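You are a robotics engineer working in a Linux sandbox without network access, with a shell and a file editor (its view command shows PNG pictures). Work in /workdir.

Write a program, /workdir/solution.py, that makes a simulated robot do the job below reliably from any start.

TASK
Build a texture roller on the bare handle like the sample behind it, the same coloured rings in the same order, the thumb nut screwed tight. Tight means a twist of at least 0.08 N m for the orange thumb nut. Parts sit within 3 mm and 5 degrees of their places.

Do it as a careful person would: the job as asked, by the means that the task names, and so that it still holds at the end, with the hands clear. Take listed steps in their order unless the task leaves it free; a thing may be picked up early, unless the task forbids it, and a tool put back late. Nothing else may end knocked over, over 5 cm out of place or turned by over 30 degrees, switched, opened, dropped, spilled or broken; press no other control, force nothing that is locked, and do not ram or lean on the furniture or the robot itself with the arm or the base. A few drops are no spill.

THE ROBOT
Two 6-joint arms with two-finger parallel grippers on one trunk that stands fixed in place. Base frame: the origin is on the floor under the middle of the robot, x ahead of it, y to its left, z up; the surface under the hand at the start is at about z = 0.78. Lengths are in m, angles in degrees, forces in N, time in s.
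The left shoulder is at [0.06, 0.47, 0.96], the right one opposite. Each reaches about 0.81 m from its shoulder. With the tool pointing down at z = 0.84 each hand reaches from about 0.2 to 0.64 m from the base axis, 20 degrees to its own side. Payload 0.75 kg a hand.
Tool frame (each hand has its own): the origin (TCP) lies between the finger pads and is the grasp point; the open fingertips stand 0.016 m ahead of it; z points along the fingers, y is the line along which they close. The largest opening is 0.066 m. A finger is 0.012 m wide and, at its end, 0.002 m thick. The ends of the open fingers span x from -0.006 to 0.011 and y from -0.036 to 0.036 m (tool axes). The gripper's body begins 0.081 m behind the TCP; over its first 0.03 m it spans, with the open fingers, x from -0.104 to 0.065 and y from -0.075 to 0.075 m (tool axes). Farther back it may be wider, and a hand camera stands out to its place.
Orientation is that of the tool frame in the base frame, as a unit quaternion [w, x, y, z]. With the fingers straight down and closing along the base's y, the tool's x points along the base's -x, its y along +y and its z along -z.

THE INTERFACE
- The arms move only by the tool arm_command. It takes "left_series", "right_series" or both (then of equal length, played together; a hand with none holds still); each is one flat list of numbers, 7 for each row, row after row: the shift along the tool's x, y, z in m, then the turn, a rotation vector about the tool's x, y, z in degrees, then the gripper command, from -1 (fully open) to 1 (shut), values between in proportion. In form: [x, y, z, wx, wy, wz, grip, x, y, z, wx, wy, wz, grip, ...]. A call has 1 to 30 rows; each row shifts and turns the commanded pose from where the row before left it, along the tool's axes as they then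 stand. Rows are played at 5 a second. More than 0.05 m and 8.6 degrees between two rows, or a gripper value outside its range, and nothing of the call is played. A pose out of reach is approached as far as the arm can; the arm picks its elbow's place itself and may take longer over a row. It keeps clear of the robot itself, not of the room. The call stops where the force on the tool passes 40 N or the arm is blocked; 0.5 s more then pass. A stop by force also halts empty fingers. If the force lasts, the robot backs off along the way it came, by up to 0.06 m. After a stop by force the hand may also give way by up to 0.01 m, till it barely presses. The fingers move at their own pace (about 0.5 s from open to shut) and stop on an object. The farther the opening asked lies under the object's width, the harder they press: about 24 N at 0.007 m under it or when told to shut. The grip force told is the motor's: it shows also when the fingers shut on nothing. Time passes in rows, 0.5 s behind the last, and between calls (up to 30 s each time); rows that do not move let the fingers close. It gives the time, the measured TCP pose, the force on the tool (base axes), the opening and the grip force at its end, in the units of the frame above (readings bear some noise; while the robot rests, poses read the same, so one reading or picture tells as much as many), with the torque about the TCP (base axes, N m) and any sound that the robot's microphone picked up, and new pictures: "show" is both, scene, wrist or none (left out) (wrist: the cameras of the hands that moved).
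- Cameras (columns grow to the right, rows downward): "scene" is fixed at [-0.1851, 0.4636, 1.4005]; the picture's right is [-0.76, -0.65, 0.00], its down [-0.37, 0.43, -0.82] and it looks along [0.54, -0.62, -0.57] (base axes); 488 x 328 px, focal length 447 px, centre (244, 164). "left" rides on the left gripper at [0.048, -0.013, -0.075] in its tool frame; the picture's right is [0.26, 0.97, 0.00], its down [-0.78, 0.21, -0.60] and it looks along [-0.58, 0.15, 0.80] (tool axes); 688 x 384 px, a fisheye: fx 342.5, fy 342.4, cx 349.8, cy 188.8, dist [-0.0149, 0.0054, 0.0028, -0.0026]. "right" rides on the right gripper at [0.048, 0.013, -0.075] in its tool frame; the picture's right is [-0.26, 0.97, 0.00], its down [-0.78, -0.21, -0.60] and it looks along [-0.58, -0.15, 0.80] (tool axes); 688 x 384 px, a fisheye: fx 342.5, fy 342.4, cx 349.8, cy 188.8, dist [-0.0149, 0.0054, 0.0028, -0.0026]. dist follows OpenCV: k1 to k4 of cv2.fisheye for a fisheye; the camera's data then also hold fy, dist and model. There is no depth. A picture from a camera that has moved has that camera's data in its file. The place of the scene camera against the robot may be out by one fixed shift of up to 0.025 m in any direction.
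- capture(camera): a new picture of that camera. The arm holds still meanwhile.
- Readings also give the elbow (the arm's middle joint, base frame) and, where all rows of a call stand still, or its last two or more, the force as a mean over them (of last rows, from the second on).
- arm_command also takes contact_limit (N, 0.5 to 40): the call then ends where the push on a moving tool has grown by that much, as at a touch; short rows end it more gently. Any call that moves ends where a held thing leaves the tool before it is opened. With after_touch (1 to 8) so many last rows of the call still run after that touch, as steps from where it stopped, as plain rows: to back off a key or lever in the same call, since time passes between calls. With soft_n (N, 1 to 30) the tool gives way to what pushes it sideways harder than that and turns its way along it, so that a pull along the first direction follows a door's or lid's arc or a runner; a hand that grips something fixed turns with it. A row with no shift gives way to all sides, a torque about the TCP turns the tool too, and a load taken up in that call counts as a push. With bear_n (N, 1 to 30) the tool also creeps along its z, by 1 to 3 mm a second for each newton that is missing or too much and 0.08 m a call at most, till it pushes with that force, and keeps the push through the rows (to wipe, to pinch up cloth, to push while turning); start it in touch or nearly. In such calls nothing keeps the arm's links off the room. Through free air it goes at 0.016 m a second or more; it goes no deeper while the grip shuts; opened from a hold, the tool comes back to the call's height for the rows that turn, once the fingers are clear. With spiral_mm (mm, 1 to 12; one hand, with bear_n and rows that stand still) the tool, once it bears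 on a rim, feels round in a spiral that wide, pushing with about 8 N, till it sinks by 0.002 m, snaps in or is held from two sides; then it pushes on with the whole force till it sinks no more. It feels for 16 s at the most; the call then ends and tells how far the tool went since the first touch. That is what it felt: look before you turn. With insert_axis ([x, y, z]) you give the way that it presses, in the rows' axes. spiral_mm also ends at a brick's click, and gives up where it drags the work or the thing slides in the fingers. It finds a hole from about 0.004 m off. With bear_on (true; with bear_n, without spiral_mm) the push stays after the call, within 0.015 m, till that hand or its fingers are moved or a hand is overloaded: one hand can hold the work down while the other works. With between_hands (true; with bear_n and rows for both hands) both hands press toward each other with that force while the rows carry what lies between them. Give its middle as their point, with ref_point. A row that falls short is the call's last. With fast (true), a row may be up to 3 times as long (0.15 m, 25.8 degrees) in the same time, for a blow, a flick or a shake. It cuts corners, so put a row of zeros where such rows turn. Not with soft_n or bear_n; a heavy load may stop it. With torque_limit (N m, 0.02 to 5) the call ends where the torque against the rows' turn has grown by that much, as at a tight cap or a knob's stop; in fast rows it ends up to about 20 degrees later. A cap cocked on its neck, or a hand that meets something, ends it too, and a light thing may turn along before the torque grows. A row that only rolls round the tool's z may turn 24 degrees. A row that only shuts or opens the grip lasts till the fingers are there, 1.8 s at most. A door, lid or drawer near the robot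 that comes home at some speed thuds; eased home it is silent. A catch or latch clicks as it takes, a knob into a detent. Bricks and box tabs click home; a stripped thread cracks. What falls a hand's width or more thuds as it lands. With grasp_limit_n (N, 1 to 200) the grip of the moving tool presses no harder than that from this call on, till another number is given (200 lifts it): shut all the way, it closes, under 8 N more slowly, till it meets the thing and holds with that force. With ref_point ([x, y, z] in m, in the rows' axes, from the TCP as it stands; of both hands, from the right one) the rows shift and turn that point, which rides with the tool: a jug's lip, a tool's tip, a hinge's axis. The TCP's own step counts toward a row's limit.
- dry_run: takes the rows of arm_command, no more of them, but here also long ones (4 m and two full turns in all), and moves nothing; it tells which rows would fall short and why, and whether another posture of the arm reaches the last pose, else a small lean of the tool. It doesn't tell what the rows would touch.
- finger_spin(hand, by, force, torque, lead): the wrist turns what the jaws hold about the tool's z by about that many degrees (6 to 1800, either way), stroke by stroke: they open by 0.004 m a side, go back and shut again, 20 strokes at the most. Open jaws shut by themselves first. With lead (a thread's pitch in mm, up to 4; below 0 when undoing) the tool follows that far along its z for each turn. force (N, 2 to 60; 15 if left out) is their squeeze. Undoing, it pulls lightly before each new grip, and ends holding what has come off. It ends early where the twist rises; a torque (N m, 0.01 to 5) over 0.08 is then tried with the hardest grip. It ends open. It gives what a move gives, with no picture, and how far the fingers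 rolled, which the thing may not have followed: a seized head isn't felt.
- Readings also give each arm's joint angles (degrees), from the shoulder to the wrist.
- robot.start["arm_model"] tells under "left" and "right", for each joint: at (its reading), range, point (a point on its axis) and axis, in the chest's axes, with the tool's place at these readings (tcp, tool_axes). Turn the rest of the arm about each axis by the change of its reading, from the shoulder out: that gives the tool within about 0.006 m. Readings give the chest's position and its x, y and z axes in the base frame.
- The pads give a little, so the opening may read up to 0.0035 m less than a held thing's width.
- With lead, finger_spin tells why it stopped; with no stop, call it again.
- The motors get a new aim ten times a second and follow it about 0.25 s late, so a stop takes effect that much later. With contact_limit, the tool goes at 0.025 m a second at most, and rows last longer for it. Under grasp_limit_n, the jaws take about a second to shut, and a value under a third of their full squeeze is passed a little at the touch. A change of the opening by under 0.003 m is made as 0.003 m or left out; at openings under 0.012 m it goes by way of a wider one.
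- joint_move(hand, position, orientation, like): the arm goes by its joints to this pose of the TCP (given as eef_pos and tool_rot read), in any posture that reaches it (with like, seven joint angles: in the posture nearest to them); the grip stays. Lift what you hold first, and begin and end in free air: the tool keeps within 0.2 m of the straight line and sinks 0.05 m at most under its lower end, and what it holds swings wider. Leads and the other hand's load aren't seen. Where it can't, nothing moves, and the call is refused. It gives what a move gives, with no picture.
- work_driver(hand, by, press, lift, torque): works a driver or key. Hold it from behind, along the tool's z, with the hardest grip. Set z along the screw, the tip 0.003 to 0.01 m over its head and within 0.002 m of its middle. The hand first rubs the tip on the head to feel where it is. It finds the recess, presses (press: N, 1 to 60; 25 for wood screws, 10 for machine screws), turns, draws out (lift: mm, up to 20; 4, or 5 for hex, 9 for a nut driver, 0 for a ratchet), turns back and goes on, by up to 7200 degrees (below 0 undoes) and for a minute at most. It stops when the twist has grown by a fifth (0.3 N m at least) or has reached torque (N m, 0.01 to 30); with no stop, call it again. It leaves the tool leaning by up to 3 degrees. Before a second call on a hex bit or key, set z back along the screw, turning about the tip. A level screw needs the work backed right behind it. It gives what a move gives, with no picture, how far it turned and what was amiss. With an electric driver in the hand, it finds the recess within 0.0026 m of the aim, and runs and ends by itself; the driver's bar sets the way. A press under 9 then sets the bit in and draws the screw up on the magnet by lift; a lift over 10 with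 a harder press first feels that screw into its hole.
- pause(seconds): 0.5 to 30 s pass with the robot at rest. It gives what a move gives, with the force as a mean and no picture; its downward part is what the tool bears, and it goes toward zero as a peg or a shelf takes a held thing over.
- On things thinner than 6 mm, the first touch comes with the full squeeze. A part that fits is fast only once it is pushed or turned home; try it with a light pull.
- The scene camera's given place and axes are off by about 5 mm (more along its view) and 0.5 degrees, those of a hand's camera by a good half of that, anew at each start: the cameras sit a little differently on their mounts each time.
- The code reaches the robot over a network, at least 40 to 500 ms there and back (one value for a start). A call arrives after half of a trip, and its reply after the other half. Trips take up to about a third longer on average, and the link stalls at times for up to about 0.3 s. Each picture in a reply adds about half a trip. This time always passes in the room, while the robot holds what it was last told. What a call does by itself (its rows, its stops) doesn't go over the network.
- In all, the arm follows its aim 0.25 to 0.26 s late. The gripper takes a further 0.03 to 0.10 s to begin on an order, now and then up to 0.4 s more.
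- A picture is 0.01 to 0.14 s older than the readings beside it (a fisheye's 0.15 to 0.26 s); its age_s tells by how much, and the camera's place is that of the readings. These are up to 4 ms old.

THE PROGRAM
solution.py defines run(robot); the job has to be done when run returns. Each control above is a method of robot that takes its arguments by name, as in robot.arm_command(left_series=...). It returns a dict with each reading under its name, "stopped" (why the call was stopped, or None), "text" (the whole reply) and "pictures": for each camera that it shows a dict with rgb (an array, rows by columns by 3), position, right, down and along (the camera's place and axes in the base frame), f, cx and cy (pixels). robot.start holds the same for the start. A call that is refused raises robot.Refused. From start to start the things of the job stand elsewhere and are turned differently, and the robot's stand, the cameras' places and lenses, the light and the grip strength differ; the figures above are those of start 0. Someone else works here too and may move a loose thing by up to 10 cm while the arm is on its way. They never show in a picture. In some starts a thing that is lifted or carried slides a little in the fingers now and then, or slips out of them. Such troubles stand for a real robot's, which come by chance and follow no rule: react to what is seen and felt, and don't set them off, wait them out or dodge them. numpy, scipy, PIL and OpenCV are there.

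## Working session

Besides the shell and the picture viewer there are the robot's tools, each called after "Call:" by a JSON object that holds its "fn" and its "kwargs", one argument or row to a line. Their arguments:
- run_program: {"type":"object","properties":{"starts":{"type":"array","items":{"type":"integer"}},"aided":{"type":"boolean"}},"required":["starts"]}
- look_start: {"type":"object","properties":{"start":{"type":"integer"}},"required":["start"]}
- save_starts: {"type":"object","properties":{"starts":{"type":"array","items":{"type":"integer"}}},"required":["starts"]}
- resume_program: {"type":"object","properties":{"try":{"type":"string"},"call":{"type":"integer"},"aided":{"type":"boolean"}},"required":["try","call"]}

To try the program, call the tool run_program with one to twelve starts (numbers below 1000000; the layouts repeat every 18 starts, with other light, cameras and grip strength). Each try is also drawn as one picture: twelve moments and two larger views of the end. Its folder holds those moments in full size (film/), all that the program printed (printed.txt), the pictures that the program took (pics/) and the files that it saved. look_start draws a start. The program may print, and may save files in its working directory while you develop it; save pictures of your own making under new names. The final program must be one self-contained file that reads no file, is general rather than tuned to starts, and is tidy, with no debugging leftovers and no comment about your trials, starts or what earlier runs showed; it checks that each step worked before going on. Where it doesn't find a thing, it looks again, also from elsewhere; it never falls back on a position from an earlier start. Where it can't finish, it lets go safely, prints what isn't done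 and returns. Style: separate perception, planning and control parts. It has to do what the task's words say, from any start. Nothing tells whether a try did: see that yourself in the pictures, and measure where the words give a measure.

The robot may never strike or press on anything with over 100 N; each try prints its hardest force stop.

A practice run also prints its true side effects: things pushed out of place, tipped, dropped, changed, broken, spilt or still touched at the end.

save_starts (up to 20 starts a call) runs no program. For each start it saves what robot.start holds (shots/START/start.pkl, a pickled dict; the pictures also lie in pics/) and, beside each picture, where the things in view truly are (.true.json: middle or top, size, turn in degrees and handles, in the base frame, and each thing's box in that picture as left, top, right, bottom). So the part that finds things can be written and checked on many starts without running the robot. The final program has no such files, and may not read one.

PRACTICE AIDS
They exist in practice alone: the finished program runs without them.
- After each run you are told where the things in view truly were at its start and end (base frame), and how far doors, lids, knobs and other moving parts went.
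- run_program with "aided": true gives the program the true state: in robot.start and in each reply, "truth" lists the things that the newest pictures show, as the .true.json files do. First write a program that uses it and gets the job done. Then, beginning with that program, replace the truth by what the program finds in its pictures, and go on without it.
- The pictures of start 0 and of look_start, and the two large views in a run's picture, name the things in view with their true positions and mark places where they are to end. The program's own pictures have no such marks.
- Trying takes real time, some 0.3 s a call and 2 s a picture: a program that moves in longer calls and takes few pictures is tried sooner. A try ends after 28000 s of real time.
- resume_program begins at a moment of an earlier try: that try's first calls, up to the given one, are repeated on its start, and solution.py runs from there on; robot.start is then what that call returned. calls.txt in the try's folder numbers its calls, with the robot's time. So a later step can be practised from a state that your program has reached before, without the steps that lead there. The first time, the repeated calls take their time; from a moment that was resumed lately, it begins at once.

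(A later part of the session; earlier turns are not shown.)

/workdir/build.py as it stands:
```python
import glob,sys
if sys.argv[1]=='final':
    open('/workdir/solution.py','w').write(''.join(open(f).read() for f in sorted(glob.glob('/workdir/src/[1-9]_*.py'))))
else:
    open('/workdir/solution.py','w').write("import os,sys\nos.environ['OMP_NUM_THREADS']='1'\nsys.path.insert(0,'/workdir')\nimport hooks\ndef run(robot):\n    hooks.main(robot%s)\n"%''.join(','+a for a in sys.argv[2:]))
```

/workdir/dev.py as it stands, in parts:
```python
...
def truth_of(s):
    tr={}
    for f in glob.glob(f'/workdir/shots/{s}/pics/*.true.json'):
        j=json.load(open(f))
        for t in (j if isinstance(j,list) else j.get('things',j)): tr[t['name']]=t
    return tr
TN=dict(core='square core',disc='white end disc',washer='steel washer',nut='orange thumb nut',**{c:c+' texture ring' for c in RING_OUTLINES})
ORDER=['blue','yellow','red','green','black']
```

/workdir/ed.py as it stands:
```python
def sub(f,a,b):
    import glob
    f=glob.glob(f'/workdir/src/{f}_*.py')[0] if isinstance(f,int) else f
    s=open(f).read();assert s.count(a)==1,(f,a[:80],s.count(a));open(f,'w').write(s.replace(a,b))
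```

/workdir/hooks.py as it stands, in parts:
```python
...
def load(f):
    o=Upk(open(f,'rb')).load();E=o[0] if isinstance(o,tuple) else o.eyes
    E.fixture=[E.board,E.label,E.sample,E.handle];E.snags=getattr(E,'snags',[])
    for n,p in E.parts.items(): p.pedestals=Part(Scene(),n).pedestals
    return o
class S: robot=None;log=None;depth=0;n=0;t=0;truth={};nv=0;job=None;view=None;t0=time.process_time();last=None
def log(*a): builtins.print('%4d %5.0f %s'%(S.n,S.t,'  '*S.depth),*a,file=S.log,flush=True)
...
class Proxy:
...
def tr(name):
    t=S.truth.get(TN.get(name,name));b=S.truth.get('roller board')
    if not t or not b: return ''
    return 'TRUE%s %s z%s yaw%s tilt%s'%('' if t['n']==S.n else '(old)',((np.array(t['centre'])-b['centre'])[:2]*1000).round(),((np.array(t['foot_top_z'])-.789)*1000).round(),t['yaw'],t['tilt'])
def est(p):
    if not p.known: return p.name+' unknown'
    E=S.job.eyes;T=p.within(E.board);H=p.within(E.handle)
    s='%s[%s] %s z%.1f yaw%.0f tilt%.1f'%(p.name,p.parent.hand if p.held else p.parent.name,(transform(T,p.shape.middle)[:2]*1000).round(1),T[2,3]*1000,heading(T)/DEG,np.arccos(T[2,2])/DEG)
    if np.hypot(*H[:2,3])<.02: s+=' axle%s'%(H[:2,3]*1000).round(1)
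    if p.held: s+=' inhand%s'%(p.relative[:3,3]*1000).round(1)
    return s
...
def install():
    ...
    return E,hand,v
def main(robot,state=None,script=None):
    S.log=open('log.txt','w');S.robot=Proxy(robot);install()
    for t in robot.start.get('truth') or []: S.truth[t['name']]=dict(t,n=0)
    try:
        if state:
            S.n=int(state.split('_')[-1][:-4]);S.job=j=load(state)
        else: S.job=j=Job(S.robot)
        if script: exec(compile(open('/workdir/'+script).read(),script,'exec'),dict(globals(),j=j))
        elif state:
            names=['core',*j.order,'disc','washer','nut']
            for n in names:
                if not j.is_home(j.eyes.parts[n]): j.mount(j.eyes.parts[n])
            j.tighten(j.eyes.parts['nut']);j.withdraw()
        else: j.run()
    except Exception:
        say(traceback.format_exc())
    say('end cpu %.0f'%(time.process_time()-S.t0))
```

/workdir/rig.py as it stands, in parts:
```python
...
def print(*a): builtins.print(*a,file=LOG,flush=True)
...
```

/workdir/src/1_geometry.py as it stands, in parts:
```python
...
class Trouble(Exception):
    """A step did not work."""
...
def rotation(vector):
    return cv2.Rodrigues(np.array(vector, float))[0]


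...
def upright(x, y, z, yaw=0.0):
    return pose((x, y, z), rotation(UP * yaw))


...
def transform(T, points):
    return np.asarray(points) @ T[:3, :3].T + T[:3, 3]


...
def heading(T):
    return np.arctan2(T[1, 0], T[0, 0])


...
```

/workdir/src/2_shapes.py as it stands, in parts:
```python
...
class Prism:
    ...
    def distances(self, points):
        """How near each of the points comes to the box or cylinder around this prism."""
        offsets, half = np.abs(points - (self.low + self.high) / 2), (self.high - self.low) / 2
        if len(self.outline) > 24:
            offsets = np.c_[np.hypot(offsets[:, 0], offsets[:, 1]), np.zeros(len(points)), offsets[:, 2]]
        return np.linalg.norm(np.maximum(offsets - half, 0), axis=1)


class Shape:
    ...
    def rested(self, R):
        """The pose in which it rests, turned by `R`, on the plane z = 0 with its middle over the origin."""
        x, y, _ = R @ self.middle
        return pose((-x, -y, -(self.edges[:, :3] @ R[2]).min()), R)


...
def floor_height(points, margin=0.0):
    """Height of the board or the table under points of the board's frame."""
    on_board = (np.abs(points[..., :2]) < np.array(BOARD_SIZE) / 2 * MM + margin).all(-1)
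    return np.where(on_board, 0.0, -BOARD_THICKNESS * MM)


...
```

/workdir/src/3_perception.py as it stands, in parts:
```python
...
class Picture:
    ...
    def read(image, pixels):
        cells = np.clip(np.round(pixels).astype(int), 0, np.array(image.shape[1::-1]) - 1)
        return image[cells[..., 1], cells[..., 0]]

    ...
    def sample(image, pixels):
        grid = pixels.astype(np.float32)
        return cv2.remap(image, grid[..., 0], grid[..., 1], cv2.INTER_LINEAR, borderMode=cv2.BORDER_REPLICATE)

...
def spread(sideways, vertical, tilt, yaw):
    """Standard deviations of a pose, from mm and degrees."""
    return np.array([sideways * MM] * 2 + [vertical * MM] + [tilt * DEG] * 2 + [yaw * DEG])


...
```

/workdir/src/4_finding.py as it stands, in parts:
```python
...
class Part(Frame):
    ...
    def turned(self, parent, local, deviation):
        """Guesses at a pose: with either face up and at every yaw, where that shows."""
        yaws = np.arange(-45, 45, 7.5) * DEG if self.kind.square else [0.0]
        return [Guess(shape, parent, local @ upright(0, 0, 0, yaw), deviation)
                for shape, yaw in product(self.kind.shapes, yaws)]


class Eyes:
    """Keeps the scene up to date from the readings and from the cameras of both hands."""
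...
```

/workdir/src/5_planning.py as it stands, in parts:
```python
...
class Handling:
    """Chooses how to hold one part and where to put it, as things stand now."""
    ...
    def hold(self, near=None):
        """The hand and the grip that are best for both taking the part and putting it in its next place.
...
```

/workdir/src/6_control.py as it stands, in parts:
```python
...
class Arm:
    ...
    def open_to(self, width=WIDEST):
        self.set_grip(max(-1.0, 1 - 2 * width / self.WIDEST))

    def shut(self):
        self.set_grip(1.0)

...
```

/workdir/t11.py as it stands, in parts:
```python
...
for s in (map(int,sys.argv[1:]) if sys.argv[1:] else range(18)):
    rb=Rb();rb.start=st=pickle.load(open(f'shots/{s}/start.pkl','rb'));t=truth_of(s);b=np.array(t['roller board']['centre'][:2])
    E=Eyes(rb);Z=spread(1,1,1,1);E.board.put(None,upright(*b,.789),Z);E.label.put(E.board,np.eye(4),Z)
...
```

```bash
cd /workdir; export OMP_NUM_THREADS=1; python - <<'E'
from ed import sub
sub(4,'''        x, y, z = place[0], place[1], floor_height(place)
        for spot in part.pedestals:
            if np.linalg.norm(place[:2] - spot) < 9 * MM:
                z = PEDESTAL_HEIGHT * MM
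        if propped:
            return part.turned(self.board, upright(x, y, z + 5 * MM, yaw), spread(error, 4, 12, 4))
        return part.turned(self.board, upright(x, y, z, yaw), spread(error, 0.5, 0.5, 4))
''','''        heights = np.unique([floor_height(place, margin) for margin in (-12 * MM, 12 * MM)])
        if any(np.linalg.norm(place[:2] - spot) < 9 * MM for spot in part.pedestals):
            heights = [PEDESTAL_HEIGHT * MM]
        lift, deviation = (5 * MM, spread(error, 4, 12, 4)) if propped else (0.0, spread(error, 0.5, 0.5, 4))
        return [guess for z in heights for guess in part.turned(self.board, upright(*place[:2], z + lift, yaw), deviation)]
''')
E
python - <<'E'
s=open('/workdir/hooks.py').read()
s=s.replace('''def main(robot,state=None,script=None):
    S.log=open('log.txt','w');S.robot=Proxy(robot);install()
''','''def install_drops(names,seed,share):
    rng=np.random.default_rng(seed);todo={n:rng.uniform(*share) for n in names.split()};f=Arm.follow
    def follow(A,legs):
        p=next((p for p in A.eyes.parts.values() if p.parent is A.tool and p.name in todo),None)
        if p is None or len(legs)<3: return f(A,legs)
        way=sum(legs,[]);k=1+int(todo.pop(p.name)*len(way));f(A,[way[:k]]);log('PRINT DROP',est(p));A.open_to();A.shut()
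        raise Trouble('practice drop')
    Arm.follow=follow
def main(robot,state=None,script=None,drop='',share=(0,1)):
    S.log=open('log.txt','w');S.robot=Proxy(robot);install()
    if drop: install_drops(drop,int(abs(sum(robot.start['left_eef_pos']))*1e4),share)
''')
open('/workdir/hooks.py','w').write(s)
E
python build.py dev "drop='yellow black disc washer nut'" "share=(0,.8)"; cat solution.py
```

```text
import os,sys
os.environ['OMP_NUM_THREADS']='1'
sys.path.insert(0,'/workdir')
import hooks
def run(robot):
    hooks.main(robot,drop='yellow black disc washer nut',share=(0,.8))
```

Call:
{"fn": "run_program", "kwargs": {
  "starts": [77,78,79,80,81,82],
  "aided": true
}}

```text
start 77: the program ran to its end; ended at 557 s after 305 calls; force stops 0; side effects: none; picture: runs/026_start77/film.png
truly, at the start (base frame, m): square core middle [0.555, -0.304, 0.813], turned -44.0 degrees; blue texture ring middle [0.518, 0.253, 0.795], turned -90.0 degrees; yellow texture ring middle [0.596, 0.173, 0.795], turned -90.0 degrees; red texture ring middle [0.44, 0.253, 0.795], turned -90.0 degrees; green texture ring middle [0.44, 0.173, 0.795], turned -90.0 degrees; black texture ring middle [0.596, 0.253, 0.795], turned -90.0 degrees; white end disc middle [0.568, -0.207, 0.799], turned -90.0 degrees; steel washer middle [0.473, -0.143, 0.798], turned -90.0 degrees; orange thumb nut middle [0.424, -0.33, 0.787], turned -137.0 degrees; bare roller handle middle [0.468, -0.003, 0.84], turned -90.0 degrees; purple texture ring middle [0.518, 0.173, 0.795], turned -90.0 degrees; roller board middle [0.518, 0.025, 0.79], turned -90.0 degrees; sample roller middle [0.596, 0.001, 0.842], turned -90.0 degrees
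truly, at the end (base frame, m): square core middle [0.468, 0.065, 0.84], turned -47.0 degrees; blue texture ring middle [0.469, 0.065, 0.818], turned -137.0 degrees; yellow texture ring middle [0.469, 0.065, 0.83], turned -47.0 degrees; red texture ring middle [0.468, 0.065, 0.842], turned -47.0 degrees; green texture ring middle [0.469, 0.065, 0.854], turned -137.0 degrees; black texture ring middle [0.528, 0.158, 0.807], turned -113.0 degrees; white end disc middle [0.568, -0.207, 0.799], turned -90.0 degrees; steel washer middle [0.473, -0.143, 0.798], turned -90.0 degrees; orange thumb nut middle [0.424, -0.33, 0.787], turned -137.0 degrees; purple texture ring middle [0.518, 0.173, 0.795], turned -90.0 degrees
113 Trying again, as the yellow is no longer where it was.
147 Trying again, as practice drop.
269 Trying again, as practice drop.
304 Trying again, as no hand can take the black.
304 Trying again, as no hand can take the black.
304 Trying again, as no hand can take the black.
304 Trying again, as no hand can take the black.
304 Trying again, as no hand can take the black.
304 Trying again, as no hand can take the black.
304 Trying again, as no hand can take the black.
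304 Trying again, as no hand can take the black.
304 Trying again, as no hand can take the black.
304 Trying again, as no hand can take the black.
304 Trying again, as no hand can take the black.
304 Trying again, as no hand can take the black.
304 Trying again, as no hand can take the black.
304 Trying again, as no hand can take the black.
304 Trying again, as no hand can take the black.
304 Trying again, as no hand can take the black.
304 Trying again, as no hand can take the black.
304 Trying again, as no hand can take the black.
304 Trying again, as no hand can take the black.
304 Trying again, as no hand can take the black.
304 Trying again, as no hand can take the black.
304 Giving up, as the black does not go on. Not done: put on the rings, put on the disc, put on the washer, put on the nut, tighten the nut.
305 end cpu 87

start 78: the program ran to its end; ended at 922 s after 523 calls; force stops 0; side effects: none; picture: runs/026_start78/film.png
truly, at the start (base frame, m): square core middle [0.342, -0.246, 0.822], turned -39.0 degrees; blue texture ring middle [0.368, 0.203, 0.795], turned -90.0 degrees; yellow texture ring middle [0.446, 0.123, 0.795], turned -90.0 degrees; red texture ring middle [0.29, 0.203, 0.795], turned -90.0 degrees; green texture ring middle [0.29, 0.123, 0.795], turned -90.0 degrees; black texture ring middle [0.446, 0.203, 0.795], turned -90.0 degrees; white end disc middle [0.418, -0.257, 0.799], turned -90.0 degrees; steel washer middle [0.323, -0.193, 0.798], turned -90.0 degrees; orange thumb nut middle [0.375, -0.324, 0.787], turned -23.0 degrees; sample roller middle [0.446, -0.049, 0.842], turned -90.0 degrees; bare roller handle middle [0.318, -0.053, 0.84], turned -90.0 degrees; roller board middle [0.368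, -0.025, 0.79], turned -90.0 degrees; purple texture ring middle [0.368, 0.123, 0.795], turned -90.0 degrees; black ink pad lid middle [0.593, -0.124, 0.794], turned -138.0 degrees; black ink pad middle [0.593, -0.124, 0.787], turned -138.0 degrees; black marker middle [0.553, -0.298, 0.788], turned -137.0 degrees
truly, at the end (base frame, m): blue texture ring middle [0.318, 0.015, 0.818], turned -140.0 degrees; yellow texture ring middle [0.318, 0.015, 0.83], turned -140.0 degrees; red texture ring middle [0.318, 0.015, 0.842], turned -50.0 degrees; green texture ring middle [0.318, 0.015, 0.854], turned -140.0 degrees; black texture ring middle [0.318, 0.015, 0.866], turned -140.0 degrees; white end disc middle [0.317, 0.015, 0.875], turned -131.0 degrees; orange thumb nut middle [0.317, 0.015, 0.888], turned -68.0 degrees; purple texture ring middle [0.367, 0.122, 0.795], turned -90.0 degrees; black marker middle [0.553, -0.298, 0.788], turned -137.0 degrees; bare roller handle middle [0.317, -0.053, 0.84], turned -91.0 degrees; ochre paint tube cap middle [0.613, -0.24, 0.799], turned 118.0 degrees; roller board middle [0.367, -0.026, 0.79], turned -90.0 degrees; white paper scrap middle [0.604, -0.196, 0.78], its own corners [[0.57, -0.191, 0.78], [0.578, -0.256, 0.78], [0.633, -0.18, 0.78], [0.633, -0.153, 0.78]], 100% lying open
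91 Trying again, as practice drop.
208 Trying again, as practice drop.
264 Trying again, as practice drop.
318 Trying again, as practice drop.
371 Trying again, as practice drop.
523 end cpu 90

start 79: the program ran to its end; ended at 1217 s after 736 calls; force stops 0; side effects: none; picture: runs/026_start79/film.png
truly, at the start (base frame, m): square core middle [0.363, -0.2, 0.822], turned 52.0 degrees; blue texture ring middle [0.468, 0.253, 0.795], turned -90.0 degrees; yellow texture ring middle [0.546, 0.173, 0.795], turned -90.0 degrees; red texture ring middle [0.39, 0.253, 0.795], turned -90.0 degrees; green texture ring middle [0.39, 0.173, 0.795], turned -90.0 degrees; black texture ring middle [0.546, 0.253, 0.795], turned -90.0 degrees; white end disc middle [0.518, -0.207, 0.799], turned -90.0 degrees; steel washer middle [0.423, -0.143, 0.798], turned -90.0 degrees; orange thumb nut middle [0.546, -0.275, 0.787], turned 27.0 degrees; bare roller handle middle [0.418, -0.003, 0.84], turned -90.0 degrees; purple texture ring middle [0.468, 0.173, 0.795], turned -90.0 degrees; roller board middle [0.468, 0.025, 0.79], turned -90.0 degrees; sample roller middle [0.546, 0.001, 0.842], turned -90.0 degrees; black marker middle [0.653, -0.248, 0.788], turned -137.0 degrees; ochre paint tube cap middle [0.713, -0.19, 0.799], turned 118.0 degrees; white paper scrap middle [0.704, -0.146, 0.78], its own corners [[0.67, -0.141, 0.78], [0.678, -0.206, 0.78], [0.733, -0.13, 0.78], [0.733, -0.103, 0.78]], 100% lying open
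truly, at the end (base frame, m): blue texture ring middle [0.42, 0.065, 0.818], turned -176.0 degrees; yellow texture ring middle [0.42, 0.065, 0.83], turned -176.0 degrees; red texture ring middle [0.42, 0.065, 0.842], turned -176.0 degrees; green texture ring middle [0.42, 0.065, 0.854], turned -176.0 degrees; black texture ring middle [0.42, 0.065, 0.866], turned -176.0 degrees; white end disc middle [0.42, 0.065, 0.875], turned -167.0 degrees; steel washer middle [0.375, -0.154, 0.799], turned -2.0 degrees; orange thumb nut middle [0.546, -0.275, 0.787], turned 27.0 degrees; purple texture ring middle [0.471, 0.172, 0.795], turned -90.0 degrees
truly, parts that move: punch button slides from 0 (shut) to 4 (open) mm: -0 at the start, -0 to -0 on the way, -0 at the end
107 Trying again, as practice drop.
213 Trying again, as practice drop.
262 Trying again, as practice drop.
332 Trying again, as practice drop.
373 Trying again, as the fingers missed the washer.
403 Trying again, as the fingers missed the washer.
408 Trying again, as the washer has moved.
431 Trying again, as the fingers missed the washer.
450 Trying again, as the fingers missed the washer.
469 Trying again, as the fingers missed the washer.
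493 Trying again, as the fingers missed the washer.
505 Trying again, as the fingers missed the washer.
531 Trying again, as the fingers missed the washer.
543 Trying again, as the fingers missed the washer.
563 Trying again, as the fingers missed the washer.
584 Trying again, as the fingers missed the washer.
610 Trying again, as the fingers missed the washer.
626 Trying again, as the fingers missed the washer.
650 Trying again, as the fingers missed the washer.
670 Trying again, as the fingers missed the washer.
678 Trying again, as the fingers missed the washer.
700 Trying again, as the fingers missed the washer.
716 Trying again, as the fingers missed the washer.
734 Trying again, as the fingers missed the washer.
734 Giving up, as the washer does not go on. Not done: put on the washer, put on the nut, tighten the nut.
736 end cpu 137

start 80: the program ran to its end; ended at 966 s after 610 calls; force stops 0; side effects: none; picture: runs/026_start80/film.png
truly, at the start (base frame, m): square core middle [0.267, 0.035, 0.822], turned -105.0 degrees; blue texture ring middle [0.368, 0.303, 0.795], turned -90.0 degrees; yellow texture ring middle [0.446, 0.223, 0.795], turned -90.0 degrees; red texture ring middle [0.29, 0.303, 0.795], turned -90.0 degrees; green texture ring middle [0.29, 0.223, 0.795], turned -90.0 degrees; black texture ring middle [0.446, 0.303, 0.795], turned -90.0 degrees; white end disc middle [0.418, -0.157, 0.799], turned -90.0 degrees; steel washer middle [0.323, -0.093, 0.798], turned -90.0 degrees; orange thumb nut middle [0.341, -0.175, 0.796], turned 47.0 degrees; bare roller handle middle [0.318, 0.047, 0.84], turned -90.0 degrees; purple texture ring middle [0.368, 0.223, 0.795], turned -90.0 degrees; sample roller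 middle [0.446, 0.051, 0.842], turned -90.0 degrees; roller board middle [0.368, 0.075, 0.79], turned -90.0 degrees; black marker middle [0.553, -0.198, 0.788], turned -137.0 degrees; black ink pad lid middle [0.593, -0.024, 0.794], turned -138.0 degrees; black ink pad middle [0.593, -0.024, 0.787], turned -138.0 degrees
truly, at the end (base frame, m): blue texture ring middle [0.317, 0.116, 0.818], turned -153.0 degrees; yellow texture ring middle [0.317, 0.116, 0.83], turned -153.0 degrees; red texture ring middle [0.318, 0.116, 0.842], turned -153.0 degrees; green texture ring middle [0.318, 0.116, 0.854], turned -153.0 degrees; black texture ring middle [0.318, 0.116, 0.866], turned -153.0 degrees; white end disc middle [0.318, 0.115, 0.875], turned -1.0 degrees; orange thumb nut middle [0.318, 0.115, 0.888], turned 134.0 degrees; purple texture ring middle [0.368, 0.223, 0.795], turned -90.0 degrees; sample roller middle [0.446, 0.051, 0.842], turned -90.0 degrees; black marker middle [0.553, -0.198, 0.788], turned -137.0 degrees; roller board middle [0.368, 0.075, 0.79], turned -90.0 degrees; bare roller handle middle [0.318, 0.048, 0.84], turned -90.0 degrees; sponge middle [0.64, 0.285, 0.796]
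113 Trying again, as practice drop.
230 Trying again, as practice drop.
280 Trying again, as practice drop.
329 Trying again, as practice drop.
396 Trying again, as practice drop.
458 Trying again, as the left hand is held up.
610 end cpu 132

start 81: the program ran to its end; ended at 873 s after 550 calls; force stops 0; side effects: none; picture: runs/026_start81/film.png
truly, at the start (base frame, m): square core middle [0.288, -0.23, 0.822], turned 126.0 degrees; blue texture ring middle [0.368, 0.253, 0.795], turned -90.0 degrees; yellow texture ring middle [0.446, 0.173, 0.795], turned -90.0 degrees; red texture ring middle [0.29, 0.253, 0.795], turned -90.0 degrees; green texture ring middle [0.29, 0.173, 0.795], turned -90.0 degrees; black texture ring middle [0.446, 0.253, 0.795], turned -90.0 degrees; white end disc middle [0.418, -0.207, 0.799], turned -90.0 degrees; steel washer middle [0.323, -0.143, 0.798], turned -90.0 degrees; orange thumb nut middle [0.421, -0.305, 0.787], turned 102.0 degrees; bare roller handle middle [0.318, -0.003, 0.84], turned -90.0 degrees; sample roller middle [0.446, 0.001, 0.842], turned -90.0 degrees; purple texture ring middle [0.368, 0.173, 0.795], turned -90.0 degrees; roller board middle [0.368, 0.025, 0.79], turned -90.0 degrees; black marker middle [0.553, -0.248, 0.788], turned -137.0 degrees; ochre paint tube cap middle [0.613, -0.19, 0.799], turned 118.0 degrees; white paper scrap middle [0.604, -0.146, 0.78], its own corners [[0.57, -0.141, 0.78], [0.578, -0.206, 0.78], [0.633, -0.13, 0.78], [0.633, -0.103, 0.78]], 100% lying open
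truly, at the end (base frame, m): blue texture ring middle [0.316, 0.064, 0.818], turned -156.0 degrees; yellow texture ring middle [0.316, 0.064, 0.83], turned -156.0 degrees; red texture ring middle [0.316, 0.064, 0.842], turned -66.0 degrees; green texture ring middle [0.316, 0.064, 0.854], turned -156.0 degrees; black texture ring middle [0.317, 0.064, 0.866], turned -156.0 degrees; white end disc middle [0.317, 0.064, 0.875], turned -69.0 degrees; orange thumb nut middle [0.317, 0.064, 0.888], turned -54.0 degrees; purple texture ring middle [0.367, 0.172, 0.795], turned -90.0 degrees; black marker middle [0.553, -0.248, 0.788], turned -137.0 degrees; sample roller middle [0.444, -0.001, 0.842], turned -90.0 degrees; ochre paint tube cap middle [0.613, -0.19, 0.799], turned 118.0 degrees; roller board middle [0.366, 0.024, 0.79], turned -90.0 degrees; bare roller handle middle [0.316, -0.003, 0.84], turned -91.0 degrees; sponge middle [0.64, 0.235, 0.796]; white paper scrap middle [0.604, -0.146, 0.78], its own corners [[0.57, -0.141, 0.78], [0.578, -0.206, 0.78], [0.633, -0.13, 0.78], [0.633, -0.103, 0.78]], 100% lying open
92 Trying again, as practice drop.
220 Trying again, as practice drop.
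271 Trying again, as practice drop.
328 Trying again, as practice drop.
383 Trying again, as practice drop.
550 end cpu 99

start 82: the program ran to its end; ended at 604 s after 405 calls; force stops 1, the hardest at 40 N; side effects: none; picture: runs/026_start82/film.png
truly, at the start (base frame, m): square core middle [0.386, -0.005, 0.822], turned -65.0 degrees; blue texture ring middle [0.368, 0.203, 0.795], turned -90.0 degrees; yellow texture ring middle [0.446, 0.123, 0.795], turned -90.0 degrees; red texture ring middle [0.29, 0.203, 0.795], turned -90.0 degrees; green texture ring middle [0.29, 0.123, 0.795], turned -90.0 degrees; black texture ring middle [0.446, 0.203, 0.795], turned -90.0 degrees; white end disc middle [0.418, -0.257, 0.799], turned -90.0 degrees; steel washer middle [0.323, -0.193, 0.798], turned -90.0 degrees; orange thumb nut middle [0.341, -0.338, 0.787], turned -159.0 degrees; purple texture ring middle [0.368, 0.123, 0.795], turned -90.0 degrees; sample roller middle [0.446, -0.049, 0.842], turned -90.0 degrees; bare roller handle middle [0.318, -0.053, 0.84], turned -90.0 degrees; roller board middle [0.368, -0.025, 0.79], turned -90.0 degrees; black marker middle [0.553, -0.298, 0.788], turned -137.0 degrees; ochre paint tube cap middle [0.613, -0.24, 0.799], turned 118.0 degrees; black ink pad lid middle [0.593, -0.124, 0.794], turned -138.0 degrees
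truly, at the end (base frame, m): square core middle [0.318, 0.014, 0.84], turned -69.0 degrees; blue texture ring middle [0.318, 0.013, 0.818], turned -158.0 degrees; yellow texture ring middle [0.318, 0.014, 0.83], turned -159.0 degrees; red texture ring middle [0.318, 0.014, 0.842], turned -69.0 degrees; green texture ring middle [0.318, 0.013, 0.854], turned -159.0 degrees; black texture ring middle [0.318, 0.014, 0.866], turned -69.0 degrees; white end disc middle [0.318, 0.014, 0.875], turned -27.0 degrees; steel washer middle [0.322, -0.135, 0.804], turned -62.0 degrees; orange thumb nut middle [0.339, -0.343, 0.787], turned -151.0 degrees; purple texture ring middle [0.368, 0.124, 0.795], turned -90.0 degrees; black marker middle [0.553, -0.298, 0.788], turned -137.0 degrees; bare roller handle middle [0.318, -0.054, 0.84], turned -90.0 degrees; ochre paint tube cap middle [0.613, -0.24, 0.799], turned 118.0 degrees; roller board middle [0.368, -0.026, 0.79], turned -90.0 degrees; white paper scrap middle [0.604, -0.196, 0.78], its own corners [[0.57, -0.192, 0.78], [0.578, -0.256, 0.78], [0.633, -0.18, 0.78], [0.633, -0.153, 0.78]], 100% lying open
truly, parts that move: punch button slides from 0 (shut) to 4 (open) mm: -0 at the start, -0 to -0 on the way, -0 at the end
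98 Trying again, as practice drop.
202 Trying again, as the left hand is held up.
249 Trying again, as practice drop.
309 Trying again, as practice drop.
341 Trying again, as the fingers missed the disc.
343 Trying again, as the disc is no longer where it was.
362 Trying again, as the right hand cannot reach its goal.
398 Trying again, as practice drop.
403 Trying again, as no hand can take the washer.
403 Trying again, as no hand can take the washer.
403 Trying again, as no hand can take the washer.
403 Trying again, as no hand can take the washer.
403 Trying again, as no hand can take the washer.
403 Trying again, as no hand can take the washer.
403 Trying again, as no hand can take the washer.
403 Trying again, as no hand can take the washer.
403 Trying again, as no hand can take the washer.
403 Trying again, as no hand can take the washer.
403 Trying again, as no hand can take the washer.
403 Trying again, as no hand can take the washer.
403 Trying again, as no hand can take the washer.
403 Trying again, as no hand can take the washer.
403 Trying again, as no hand can take the washer.
403 Trying again, as no hand can take the washer.
403 Trying again, as no hand can take the washer.
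403 Trying again, as no hand can take the washer.
403 Trying again, as no hand can take the washer.
403 Trying again, as no hand can take the washer.
403 Trying again, as no hand can take the washer.
403 Giving up, as the washer does not go on. Not done: put on the washer, put on the nut, tighten the nut.
405 end cpu 99
```

```bash
cd /workdir; ./lg 026_start77 268 304 'settled|travel|stock' | head -30; echo; ./lg 026_start79 331 410 'settled|travel|stock|hold'| head -50; echo; ./lg 026_start82 308 403 'stock|pick' | head -70
```

```text
268 TEXT heard: thud
269 shut 0.0
269 PRINT Trying again, as practice drop.
269 search black
272 find True black[board] [14.8 133.6] z0.3 yaw-23 tilt0.2 TRUE [10 133] z[12 24] yaw-113.0 tilt0
272 confirm black
274 watch False black unknown b0.00 fix0.62 TRUE [10 133] z[12 24] yaw-113.0 tilt0
276 find True black[board] [14.4 131.9] z0.2 yaw-25 tilt0.2 TRUE [10 133] z[12 24] yaw-113.0 tilt0
276 confirm black
278 watch False black unknown b0.00 fix0.63 TRUE [10 133] z[12 24] yaw-113.0 tilt0
280 find False black unknown TRUE [10 133] z[12 24] yaw-113.0 tilt0
284 find False black unknown TRUE [10 133] z[12 24] yaw-113.0 tilt0
286 find False black unknown TRUE [10 133] z[12 24] yaw-113.0 tilt0
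288 find False black unknown TRUE [10 133] z[12 24] yaw-113.0 tilt0
291 find False black unknown TRUE [10 133] z[12 24] yaw-113.0 tilt0
293 find False black unknown TRUE [10 133] z[12 24] yaw-113.0 tilt0
296 find True black[board] [20 147.4] z-0.0 yaw-24 tilt0.1 TRUE [10 133] z[12 24] yaw-113.0 tilt0
296 confirm black
299 watch True black[board] [14.8 135.7] z0.0 yaw-24 tilt0.1 b1.00 fix0.64 TRUE [10 133] z[12 24] yaw-113.0 tilt0
302 find True black[board] [188.1 -100.9] z14.0 yaw133 tilt93.2 TRUE [10 133] z[12 24] yaw-113.0 tilt0
302 confirm black
304 watch True black[board] [189.5 -98.7] z14.3 yaw147 tilt93.9 b0.82 fix0.59 TRUE [10 133] z[12 24] yaw-113.0 tilt0
304 pick black
304 PRINT Trying again, as no hand can take the black.
304 pick black
304 PRINT Trying again, as no hand can take the black.
304 pick black
304 PRINT Trying again, as no hand can take the black.
304 pick black
304 PRINT Trying again, as no hand can take the black.

332 shut 2.2
332 PRINT Trying again, as practice drop.
332 search washer
334 TEXT heard: thud
335 find True washer[board] [144.6 -311.3] z-9.0 yaw0 tilt0.0 TRUE [-93 -178] z[0 20] yaw0.0 tilt90
335 confirm washer
337 watch False washer unknown b0.00 fix0.73 TRUE [-93 -178] z[0 20] yaw0.0 tilt90
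339 find True washer[board] [149.3 -316.2] z-9.0 yaw-0 tilt0.0 TRUE [-93 -178] z[0 20] yaw0.0 tilt90
339 confirm washer
341 watch False washer unknown b0.00 fix0.69 TRUE [-93 -178] z[0 20] yaw0.0 tilt90
343 find True washer[board] [146.9 -315.2] z-9.0 yaw-0 tilt0.0 TRUE [-93 -178] z[0 20] yaw0.0 tilt90
343 confirm washer
345 watch False washer unknown b0.00 fix0.70 TRUE [-93 -178] z[0 20] yaw0.0 tilt90
347 find True washer[board] [43.1 -14.6] z4.2 yaw0 tilt10.5 TRUE [-93 -178] z[0 20] yaw0.0 tilt90
347 confirm washer
349 watch True washer[board] [41.5 -13.8] z4.2 yaw-0 tilt10.3 b0.70 fix0.63 TRUE [-93 -178] z[0 20] yaw0.0 tilt90
349 pick washer
352 watch True washer[board] [41 -12.4] z4.7 yaw-0 tilt11.9 b0.61 fix0.68 TRUE(old) [-93 -178] z[0 20] yaw0.0 tilt90
352 take right washer [511 12 811] yaw25 lean25
354 watch True washer[board] [39.2 -13.8] z4.5 yaw1 tilt12.7 b0.54 fix0.70 TRUE(old) [-93 -178] z[0 20] yaw0.0 tilt90
372 shut 0.0
373 PRINT Trying again, as the fingers missed the washer.
373 pick washer
375 watch True washer[board] [40.9 -12.7] z5.0 yaw2 tilt13.9 b0.58 fix0.67 TRUE(old) [-93 -178] z[0 20] yaw0.0 tilt90
375 take right washer [511 11 812] yaw26 lean25
377 watch True washer[board] [39.6 -13.9] z4.7 yaw3 tilt14.6 b0.54 fix0.67 TRUE(old) [-93 -178] z[0 20] yaw0.0 tilt90
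402 shut 0.0
403 PRINT Trying again, as the fingers missed the washer.
403 pick washer
406 watch True washer[board] [46.2 -13 ] z3.8 yaw2 tilt14.5 b0.51 fix0.71 TRUE(old) [-93 -178] z[0 20] yaw0.0 tilt90
406 take right washer [510 9 810] yaw-168 lean23
408 watch False washer unknown b0.00 fix0.69 TRUE(old) [-93 -178] z[0 20] yaw0.0 tilt90
408 PRINT Trying again, as the washer has moved.
408 search washer

309 shut 0.0
309 PRINT Trying again, as practice drop.
309 search disc
309 travel right [379 -257 972] yaw0 lean0
312 find True disc[board] [38 -236.8] z7.7 yaw0 tilt0.1 TRUE [37 -237] z[-2 20] yaw-82.0 tilt23
312 confirm disc
312 travel right [376 -281 980] yaw35 lean0
314 watch True disc[board] [39.6 -236.5] z0.1 yaw-0 tilt0.1 b1.03 fix0.68 TRUE [37 -237] z[-2 20] yaw-82.0 tilt23
314 hold 0.7 right [410 -259 804] yaw29 lean0 -> 0.3 handle [0 0 95] yaw75 lean0 tool [318 19 899] yaw105 lean0
315 travel right [410 -259 849] yaw29 lean0
317 watch True disc[board] [38.7 -236.4] z0.1 yaw-1 tilt0.2 b0.79 fix0.67 TRUE [37 -237] z[-2 20] yaw-82.0 tilt23
317 hold 0.7 right [409 -259 804] yaw29 lean0 -> 0.3 handle [0 0 95] yaw75 lean0 tool [318 19 899] yaw105 lean0
317 take right disc [409 -259 804] yaw29 lean0
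319 watch True disc[board] [39.4 -236.3] z0.1 yaw-1 tilt0.1 b0.54 fix0.62 TRUE [37 -237] z[-2 20] yaw-82.0 tilt23
321 settled 2 [-1.6 -0.4 2.3] q[32 24 106 -2 50 4]
339 settled 17 [1.2 0.4 0.7] q[32 26 106 -2 47 4]
340 STOP stopped in row 1 (right hand): the force on the tool passed its limit at 40 N (the readings are from after the stop); the commanded pose is now the measured one
340 shut 20.5
341 PRINT Trying again, as the fingers missed the disc.
341 hold 0.7 right [410 -259 804] yaw29 lean0 -> 0.3 handle [0 0 95] yaw75 lean0 tool [318 19 899] yaw105 lean0
341 travel right [410 -259 849] yaw29 lean0
343 watch False disc unknown b0.00 fix0.71 TRUE [-27 -284] z[-10 7] yaw100.0 tilt16
343 PRINT Trying again, as the disc is no longer where it was.
343 search disc
343 travel right [372 -261 973] yaw0 lean0
346 find True disc[board] [-25.9 -287.1] z-9.0 yaw0 tilt0.0 TRUE [-27 -284] z[-10 7] yaw100.0 tilt16
346 confirm disc
346 travel right [312 -331 964] yaw35 lean0
348 watch True disc[board] [-23.8 -282.7] z-8.9 yaw0 tilt0.1 b1.02 fix0.67 TRUE [-27 -284] z[-10 7] yaw100.0 tilt16
348 hold 0.9 right [342 -304 795] yaw90 lean0 -> 0.3 handle [0 0 95] yaw0 lean0 tool [318 19 899] yaw90 lean0
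349 travel right [342 -304 840] yaw90 lean0
351 watch True disc[board] [-25.6 -283.3] z-7.6 yaw-0 tilt0.2 b0.77 fix0.74 TRUE [-27 -284] z[-10 7] yaw100.0 tilt16
351 hold 0.5 right [342 -305 796] yaw90 lean0 -> 0.3 handle [0 0 95] yaw15 lean0 tool [318 18 898] yaw105 lean0
351 take right disc [342 -305 796] yaw90 lean0
353 watch True disc[board] [-24.9 -281.5] z-7.3 yaw1 tilt0.2 b0.58 fix0.64 TRUE [-27 -284] z[-10 7] yaw100.0 tilt16
354 settled 1 [0.3 -0.6 2.8] q[31 13 125 -2 41 -57]
359 settled 4 [-0.5 0.9 -1.6] q[32 16 126 -2 37 -56]
360 shut 34.4
360 deliver disc
360 thread_on disc [0 0 95] yaw30 lean0
360 travel right [319 19 925] yaw118 lean0
362 watch True disc[right] [-43 38.8] z128.8 yaw31 tilt16.2 axle[6 -0.3] inhand[6 0.1 11 ] b0.94 fix0.67 TRUE [-43 39] z[124 139] yaw128.0 tilt16
362 PRINT Trying again, as the right hand cannot reach its goal.
362 lift_and_look disc
364 watch True disc[right] [-41.4 38.7] z126.1 yaw32 tilt15.9 axle[7.6 -0.4] inhand[6 0.1 11 ] b0.92 fix0.66 TRUE [-42 39] z[121 136] yaw128.0 tilt16
364 deliver disc
364 thread_on disc [0 0 95] yaw-120 lean0
364 travel right [329 9 921] yaw-34 lean17
366 watch True disc[right] [-46.1 36.3] z110.8 yaw-121 tilt1.5 axle[3.2 -3.5] inhand[6 0.1 10.8] b1.00 fix0.76 TRUE [-46 37] z[113 118] yaw-25.0 tilt1
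367 settled 0 [0.7 -0.3 1.1] q[56 44 53 15 84 91]
368 watch True disc[right] [-48.5 39 ] z109.0 yaw-121 tilt0.3 axle[0.7 -0.7] inhand[5.9 0 11 ] b0.97 fix0.74 TRUE [-49 39] z[111 117] yaw-25.0 tilt2
380 settled 12 [0.6 -0.3 0.3] q[56 45 54 15 82 90]
381 watch True disc[right] [-48.4 39 ] z94.7 yaw-120 tilt0.3 axle[0.8 -0.7] inhand[5.9 -0 11.3] b0.96 fix0.73 TRUE [-49 39] z[96 103] yaw-25.0 tilt2
384 watch True disc[handle] [-48.6 38.9] z82.3 yaw0 tilt0.9 axle[0.3 -0.4] b1.03 fix0.72 TRUE [-49 40] z[83 88] yaw-27.0 tilt0
384 MOUNTED disc[handle] [-48.6 38.9] z82.3 yaw0 tilt0.9 axle[0.3 -0.4] TRUE [-49 40] z[83 88] yaw-27.0 tilt0 cpu 82
384 mount washer
384 hold 0.7 right [330 -191 811] yaw30 lean0 -> 0.5 handle [0 0 95] yaw30 lean0 tool [324 18 897] yaw60 lean0
385 travel right [330 -191 856] yaw30 lean0
387 watch True washer[board] [-44 -167] z7.4 yaw-1 tilt0.2 b1.13 fix0.59 TRUE [-45 -167] z[8 11] yaw-90.0 tilt0
387 hold 0.7 right [331 -189 810] yaw30 lean0 -> 0.5 handle [0 0 95] yaw30 lean0 tool [324 18 898] yaw60 lean0
387 take right washer [331 -189 810] yaw30 lean0
389 watch True washer[board] [-44 -166.7] z6.6 yaw-0 tilt0.5 b1.03 fix0.57 TRUE [-45 -167] z[8 11] yaw-90.0 tilt0
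390 settled 1 [0.3 0.7 3.1] q[48 21 110 -2 49 20]
394 settled 3 [0 -0.3 -1.1] q[47 22 112 -2 46 19]
395 shut 18.9
395 deliver washer
395 thread_on washer [0 0 95] yaw15 lean0
395 travel right [324 18 924] yaw45 lean0
396 PRINT DROP washer[right] [-44.4 -108.5] z138.4 yaw4 tilt0.5 inhand[3.2 -0 12.8]
397 TEXT heard: thud
```

```bash
cd /workdir; export OMP_NUM_THREADS=1; ./lg 026_start82 397 403 'pick' | head -12; python - <<'E'
import cv2,numpy as np,glob
fs=['runs/026_start79/o0349_washer.jpg','runs/026_start79/o0335_find.jpg','runs/026_start77/o0304_black.jpg',glob.glob('runs/026_start82/o040*_washer.jpg')[0]]
im=[cv2.resize(cv2.imread(f),None,fx=.8,fy=.8,interpolation=cv2.INTER_AREA) for f in fs]
cv2.imwrite('v/m.jpg',np.vstack([np.hstack(im[:2]),np.hstack(im[2:])]))
E
```

```text
397 TEXT heard: thud
398 shut 0.0
398 PRINT Trying again, as practice drop.
398 search washer
398 travel right [293 -132 974] yaw0 lean0
401 find True washer[board] [-39.8 -110.3] z0.0 yaw0 tilt0.0 TRUE [-46 -109] z[14 17] yaw-62.0 tilt0
401 confirm washer
401 travel right [303 -154 974] yaw35 lean0
403 stock green yellow purple red black blue core disc washer nut fix0.60
403 watch True washer[board] [-40.4 -106.9] z0.0 yaw0 tilt0.0 b1.04 fix0.60 TRUE [-46 -109] z[14 17] yaw-62.0 tilt0
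403 PRINT Trying again, as no hand can take the washer.
403 PRINT Trying again, as no hand can take the washer.
```

View /workdir/v/m.jpg

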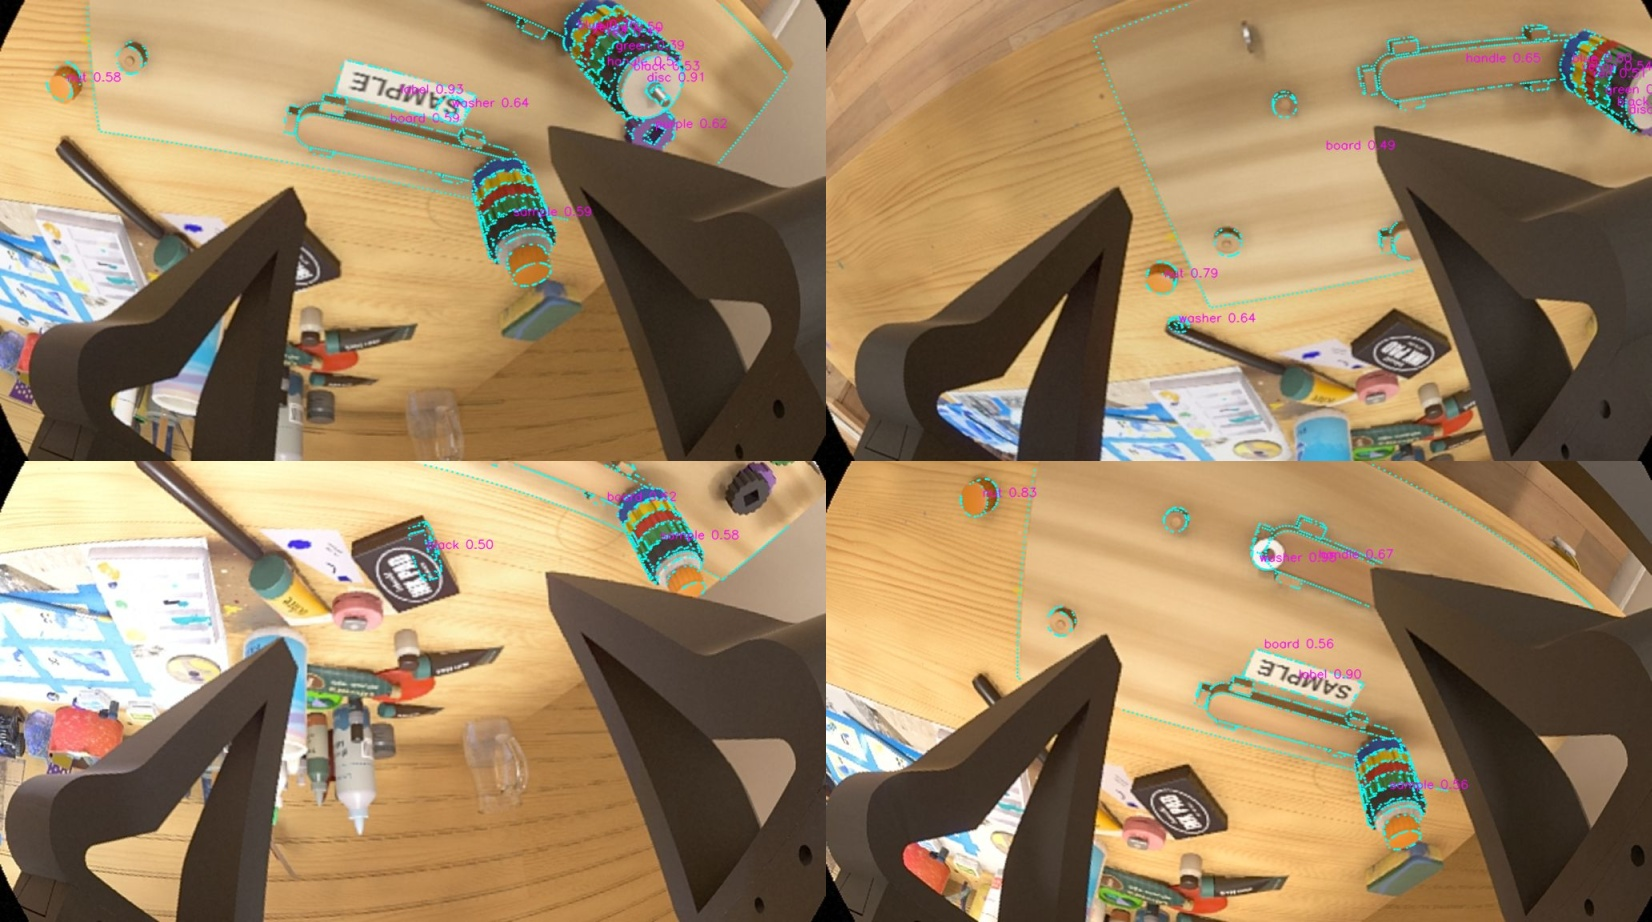

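```bash
cd /workdir; export OMP_NUM_THREADS=1; cat > t21.py <<'E'
"""parts moved by up to 10 cm at their turn: can they be taken?"""
from hooks import *
import sys
class Rb: pass
rng=np.random.default_rng(int(sys.argv[1]));N=0;bad=[];costs=[]
for s in map(int,sys.argv[2:]):
    rb=Rb();rb.start=st=pickle.load(open(f'shots/{s}/start.pkl','rb'));t=truth_of(s);b=np.array(t['roller board']['centre'][:2])
    E=Eyes(rb);Z=spread(1,1,1,1);E.board.put(None,upright(*b,.789),Z);E.label.put(E.board,np.eye(4),Z)
    E.sample.put(E.board,upright(*np.multiply(SAMPLE_SPOT,MM),0),Z);E.handle.put(E.board,upright(*np.multiply(AXLE_SPOT,MM),0),Z)
    for n,p in E.parts.items():
        if TN[n] not in t: continue
        x=t[TN[n]];c=np.r_[x['centre'][:2]-b,x['foot_top_z'][0]-.789]
        p.put(E.board,upright(*c,np.radians(x['yaw'])) if x['tilt']<45 else upright(*c,-np.pi/2)@p.shape.rested(rotation((0,100*DEG,0))),Z)
    for n,seat in [*SEATS.items(),*zip(ORDER,RING_SEATS*MM)]: E.parts[n].seat=seat
    for n in ['core',*ORDER,'disc','washer','nut']:
        p=E.parts[n]
        if p.known:
          T0=p.relative;H0=Handling(E,p);k=0
          for _ in range(60):
            a=rng.uniform(0,6.3);at=T0[:3,3]+rng.uniform(.04,.1)*np.array([np.cos(a),np.sin(a),0]);r=p.shape.width/2
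            if floor_height(at,r)!=floor_height(at,-r): continue
            at[2]=floor_height(at)
            if H0.distances(transform(E.board.pose,at+UP*.005)[None])[0]<r+.005: continue
            p.put(E.board,upright(*at,heading(T0)+rng.uniform(-.3,.3)),Z);N+=1;k+=1
            try: costs.append(Handling(E,p).hold().cost)
            except Trouble: bad.append((s,n,*(at[:2]*1000).round()))
            if k==3: break
        p.put(E.handle,upright(0,0,p.seat,.7),Z)
print(N,len(bad),np.percentile(costs,[50,90,99]));print(*[' '.join(map(str,b))+';' for b in bad])
E
time (python t21.py 1 0 1 2 3 4 5 6 7 8 & python t21.py 2 9 10 11 12 13 14 15 16 17; wait)
```

```text
243 2 [ 0.83  7.44 11.07]
4 yellow 164.0 127.0; 7 yellow 162.0 106.0;
243 2 [ 1.69  7.4  13.67]
12 yellow 158.0 136.0; 14 yellow 173.0 160.0;
real	2m31.618s
user	4m23.688s
sys	0m0.346s
```

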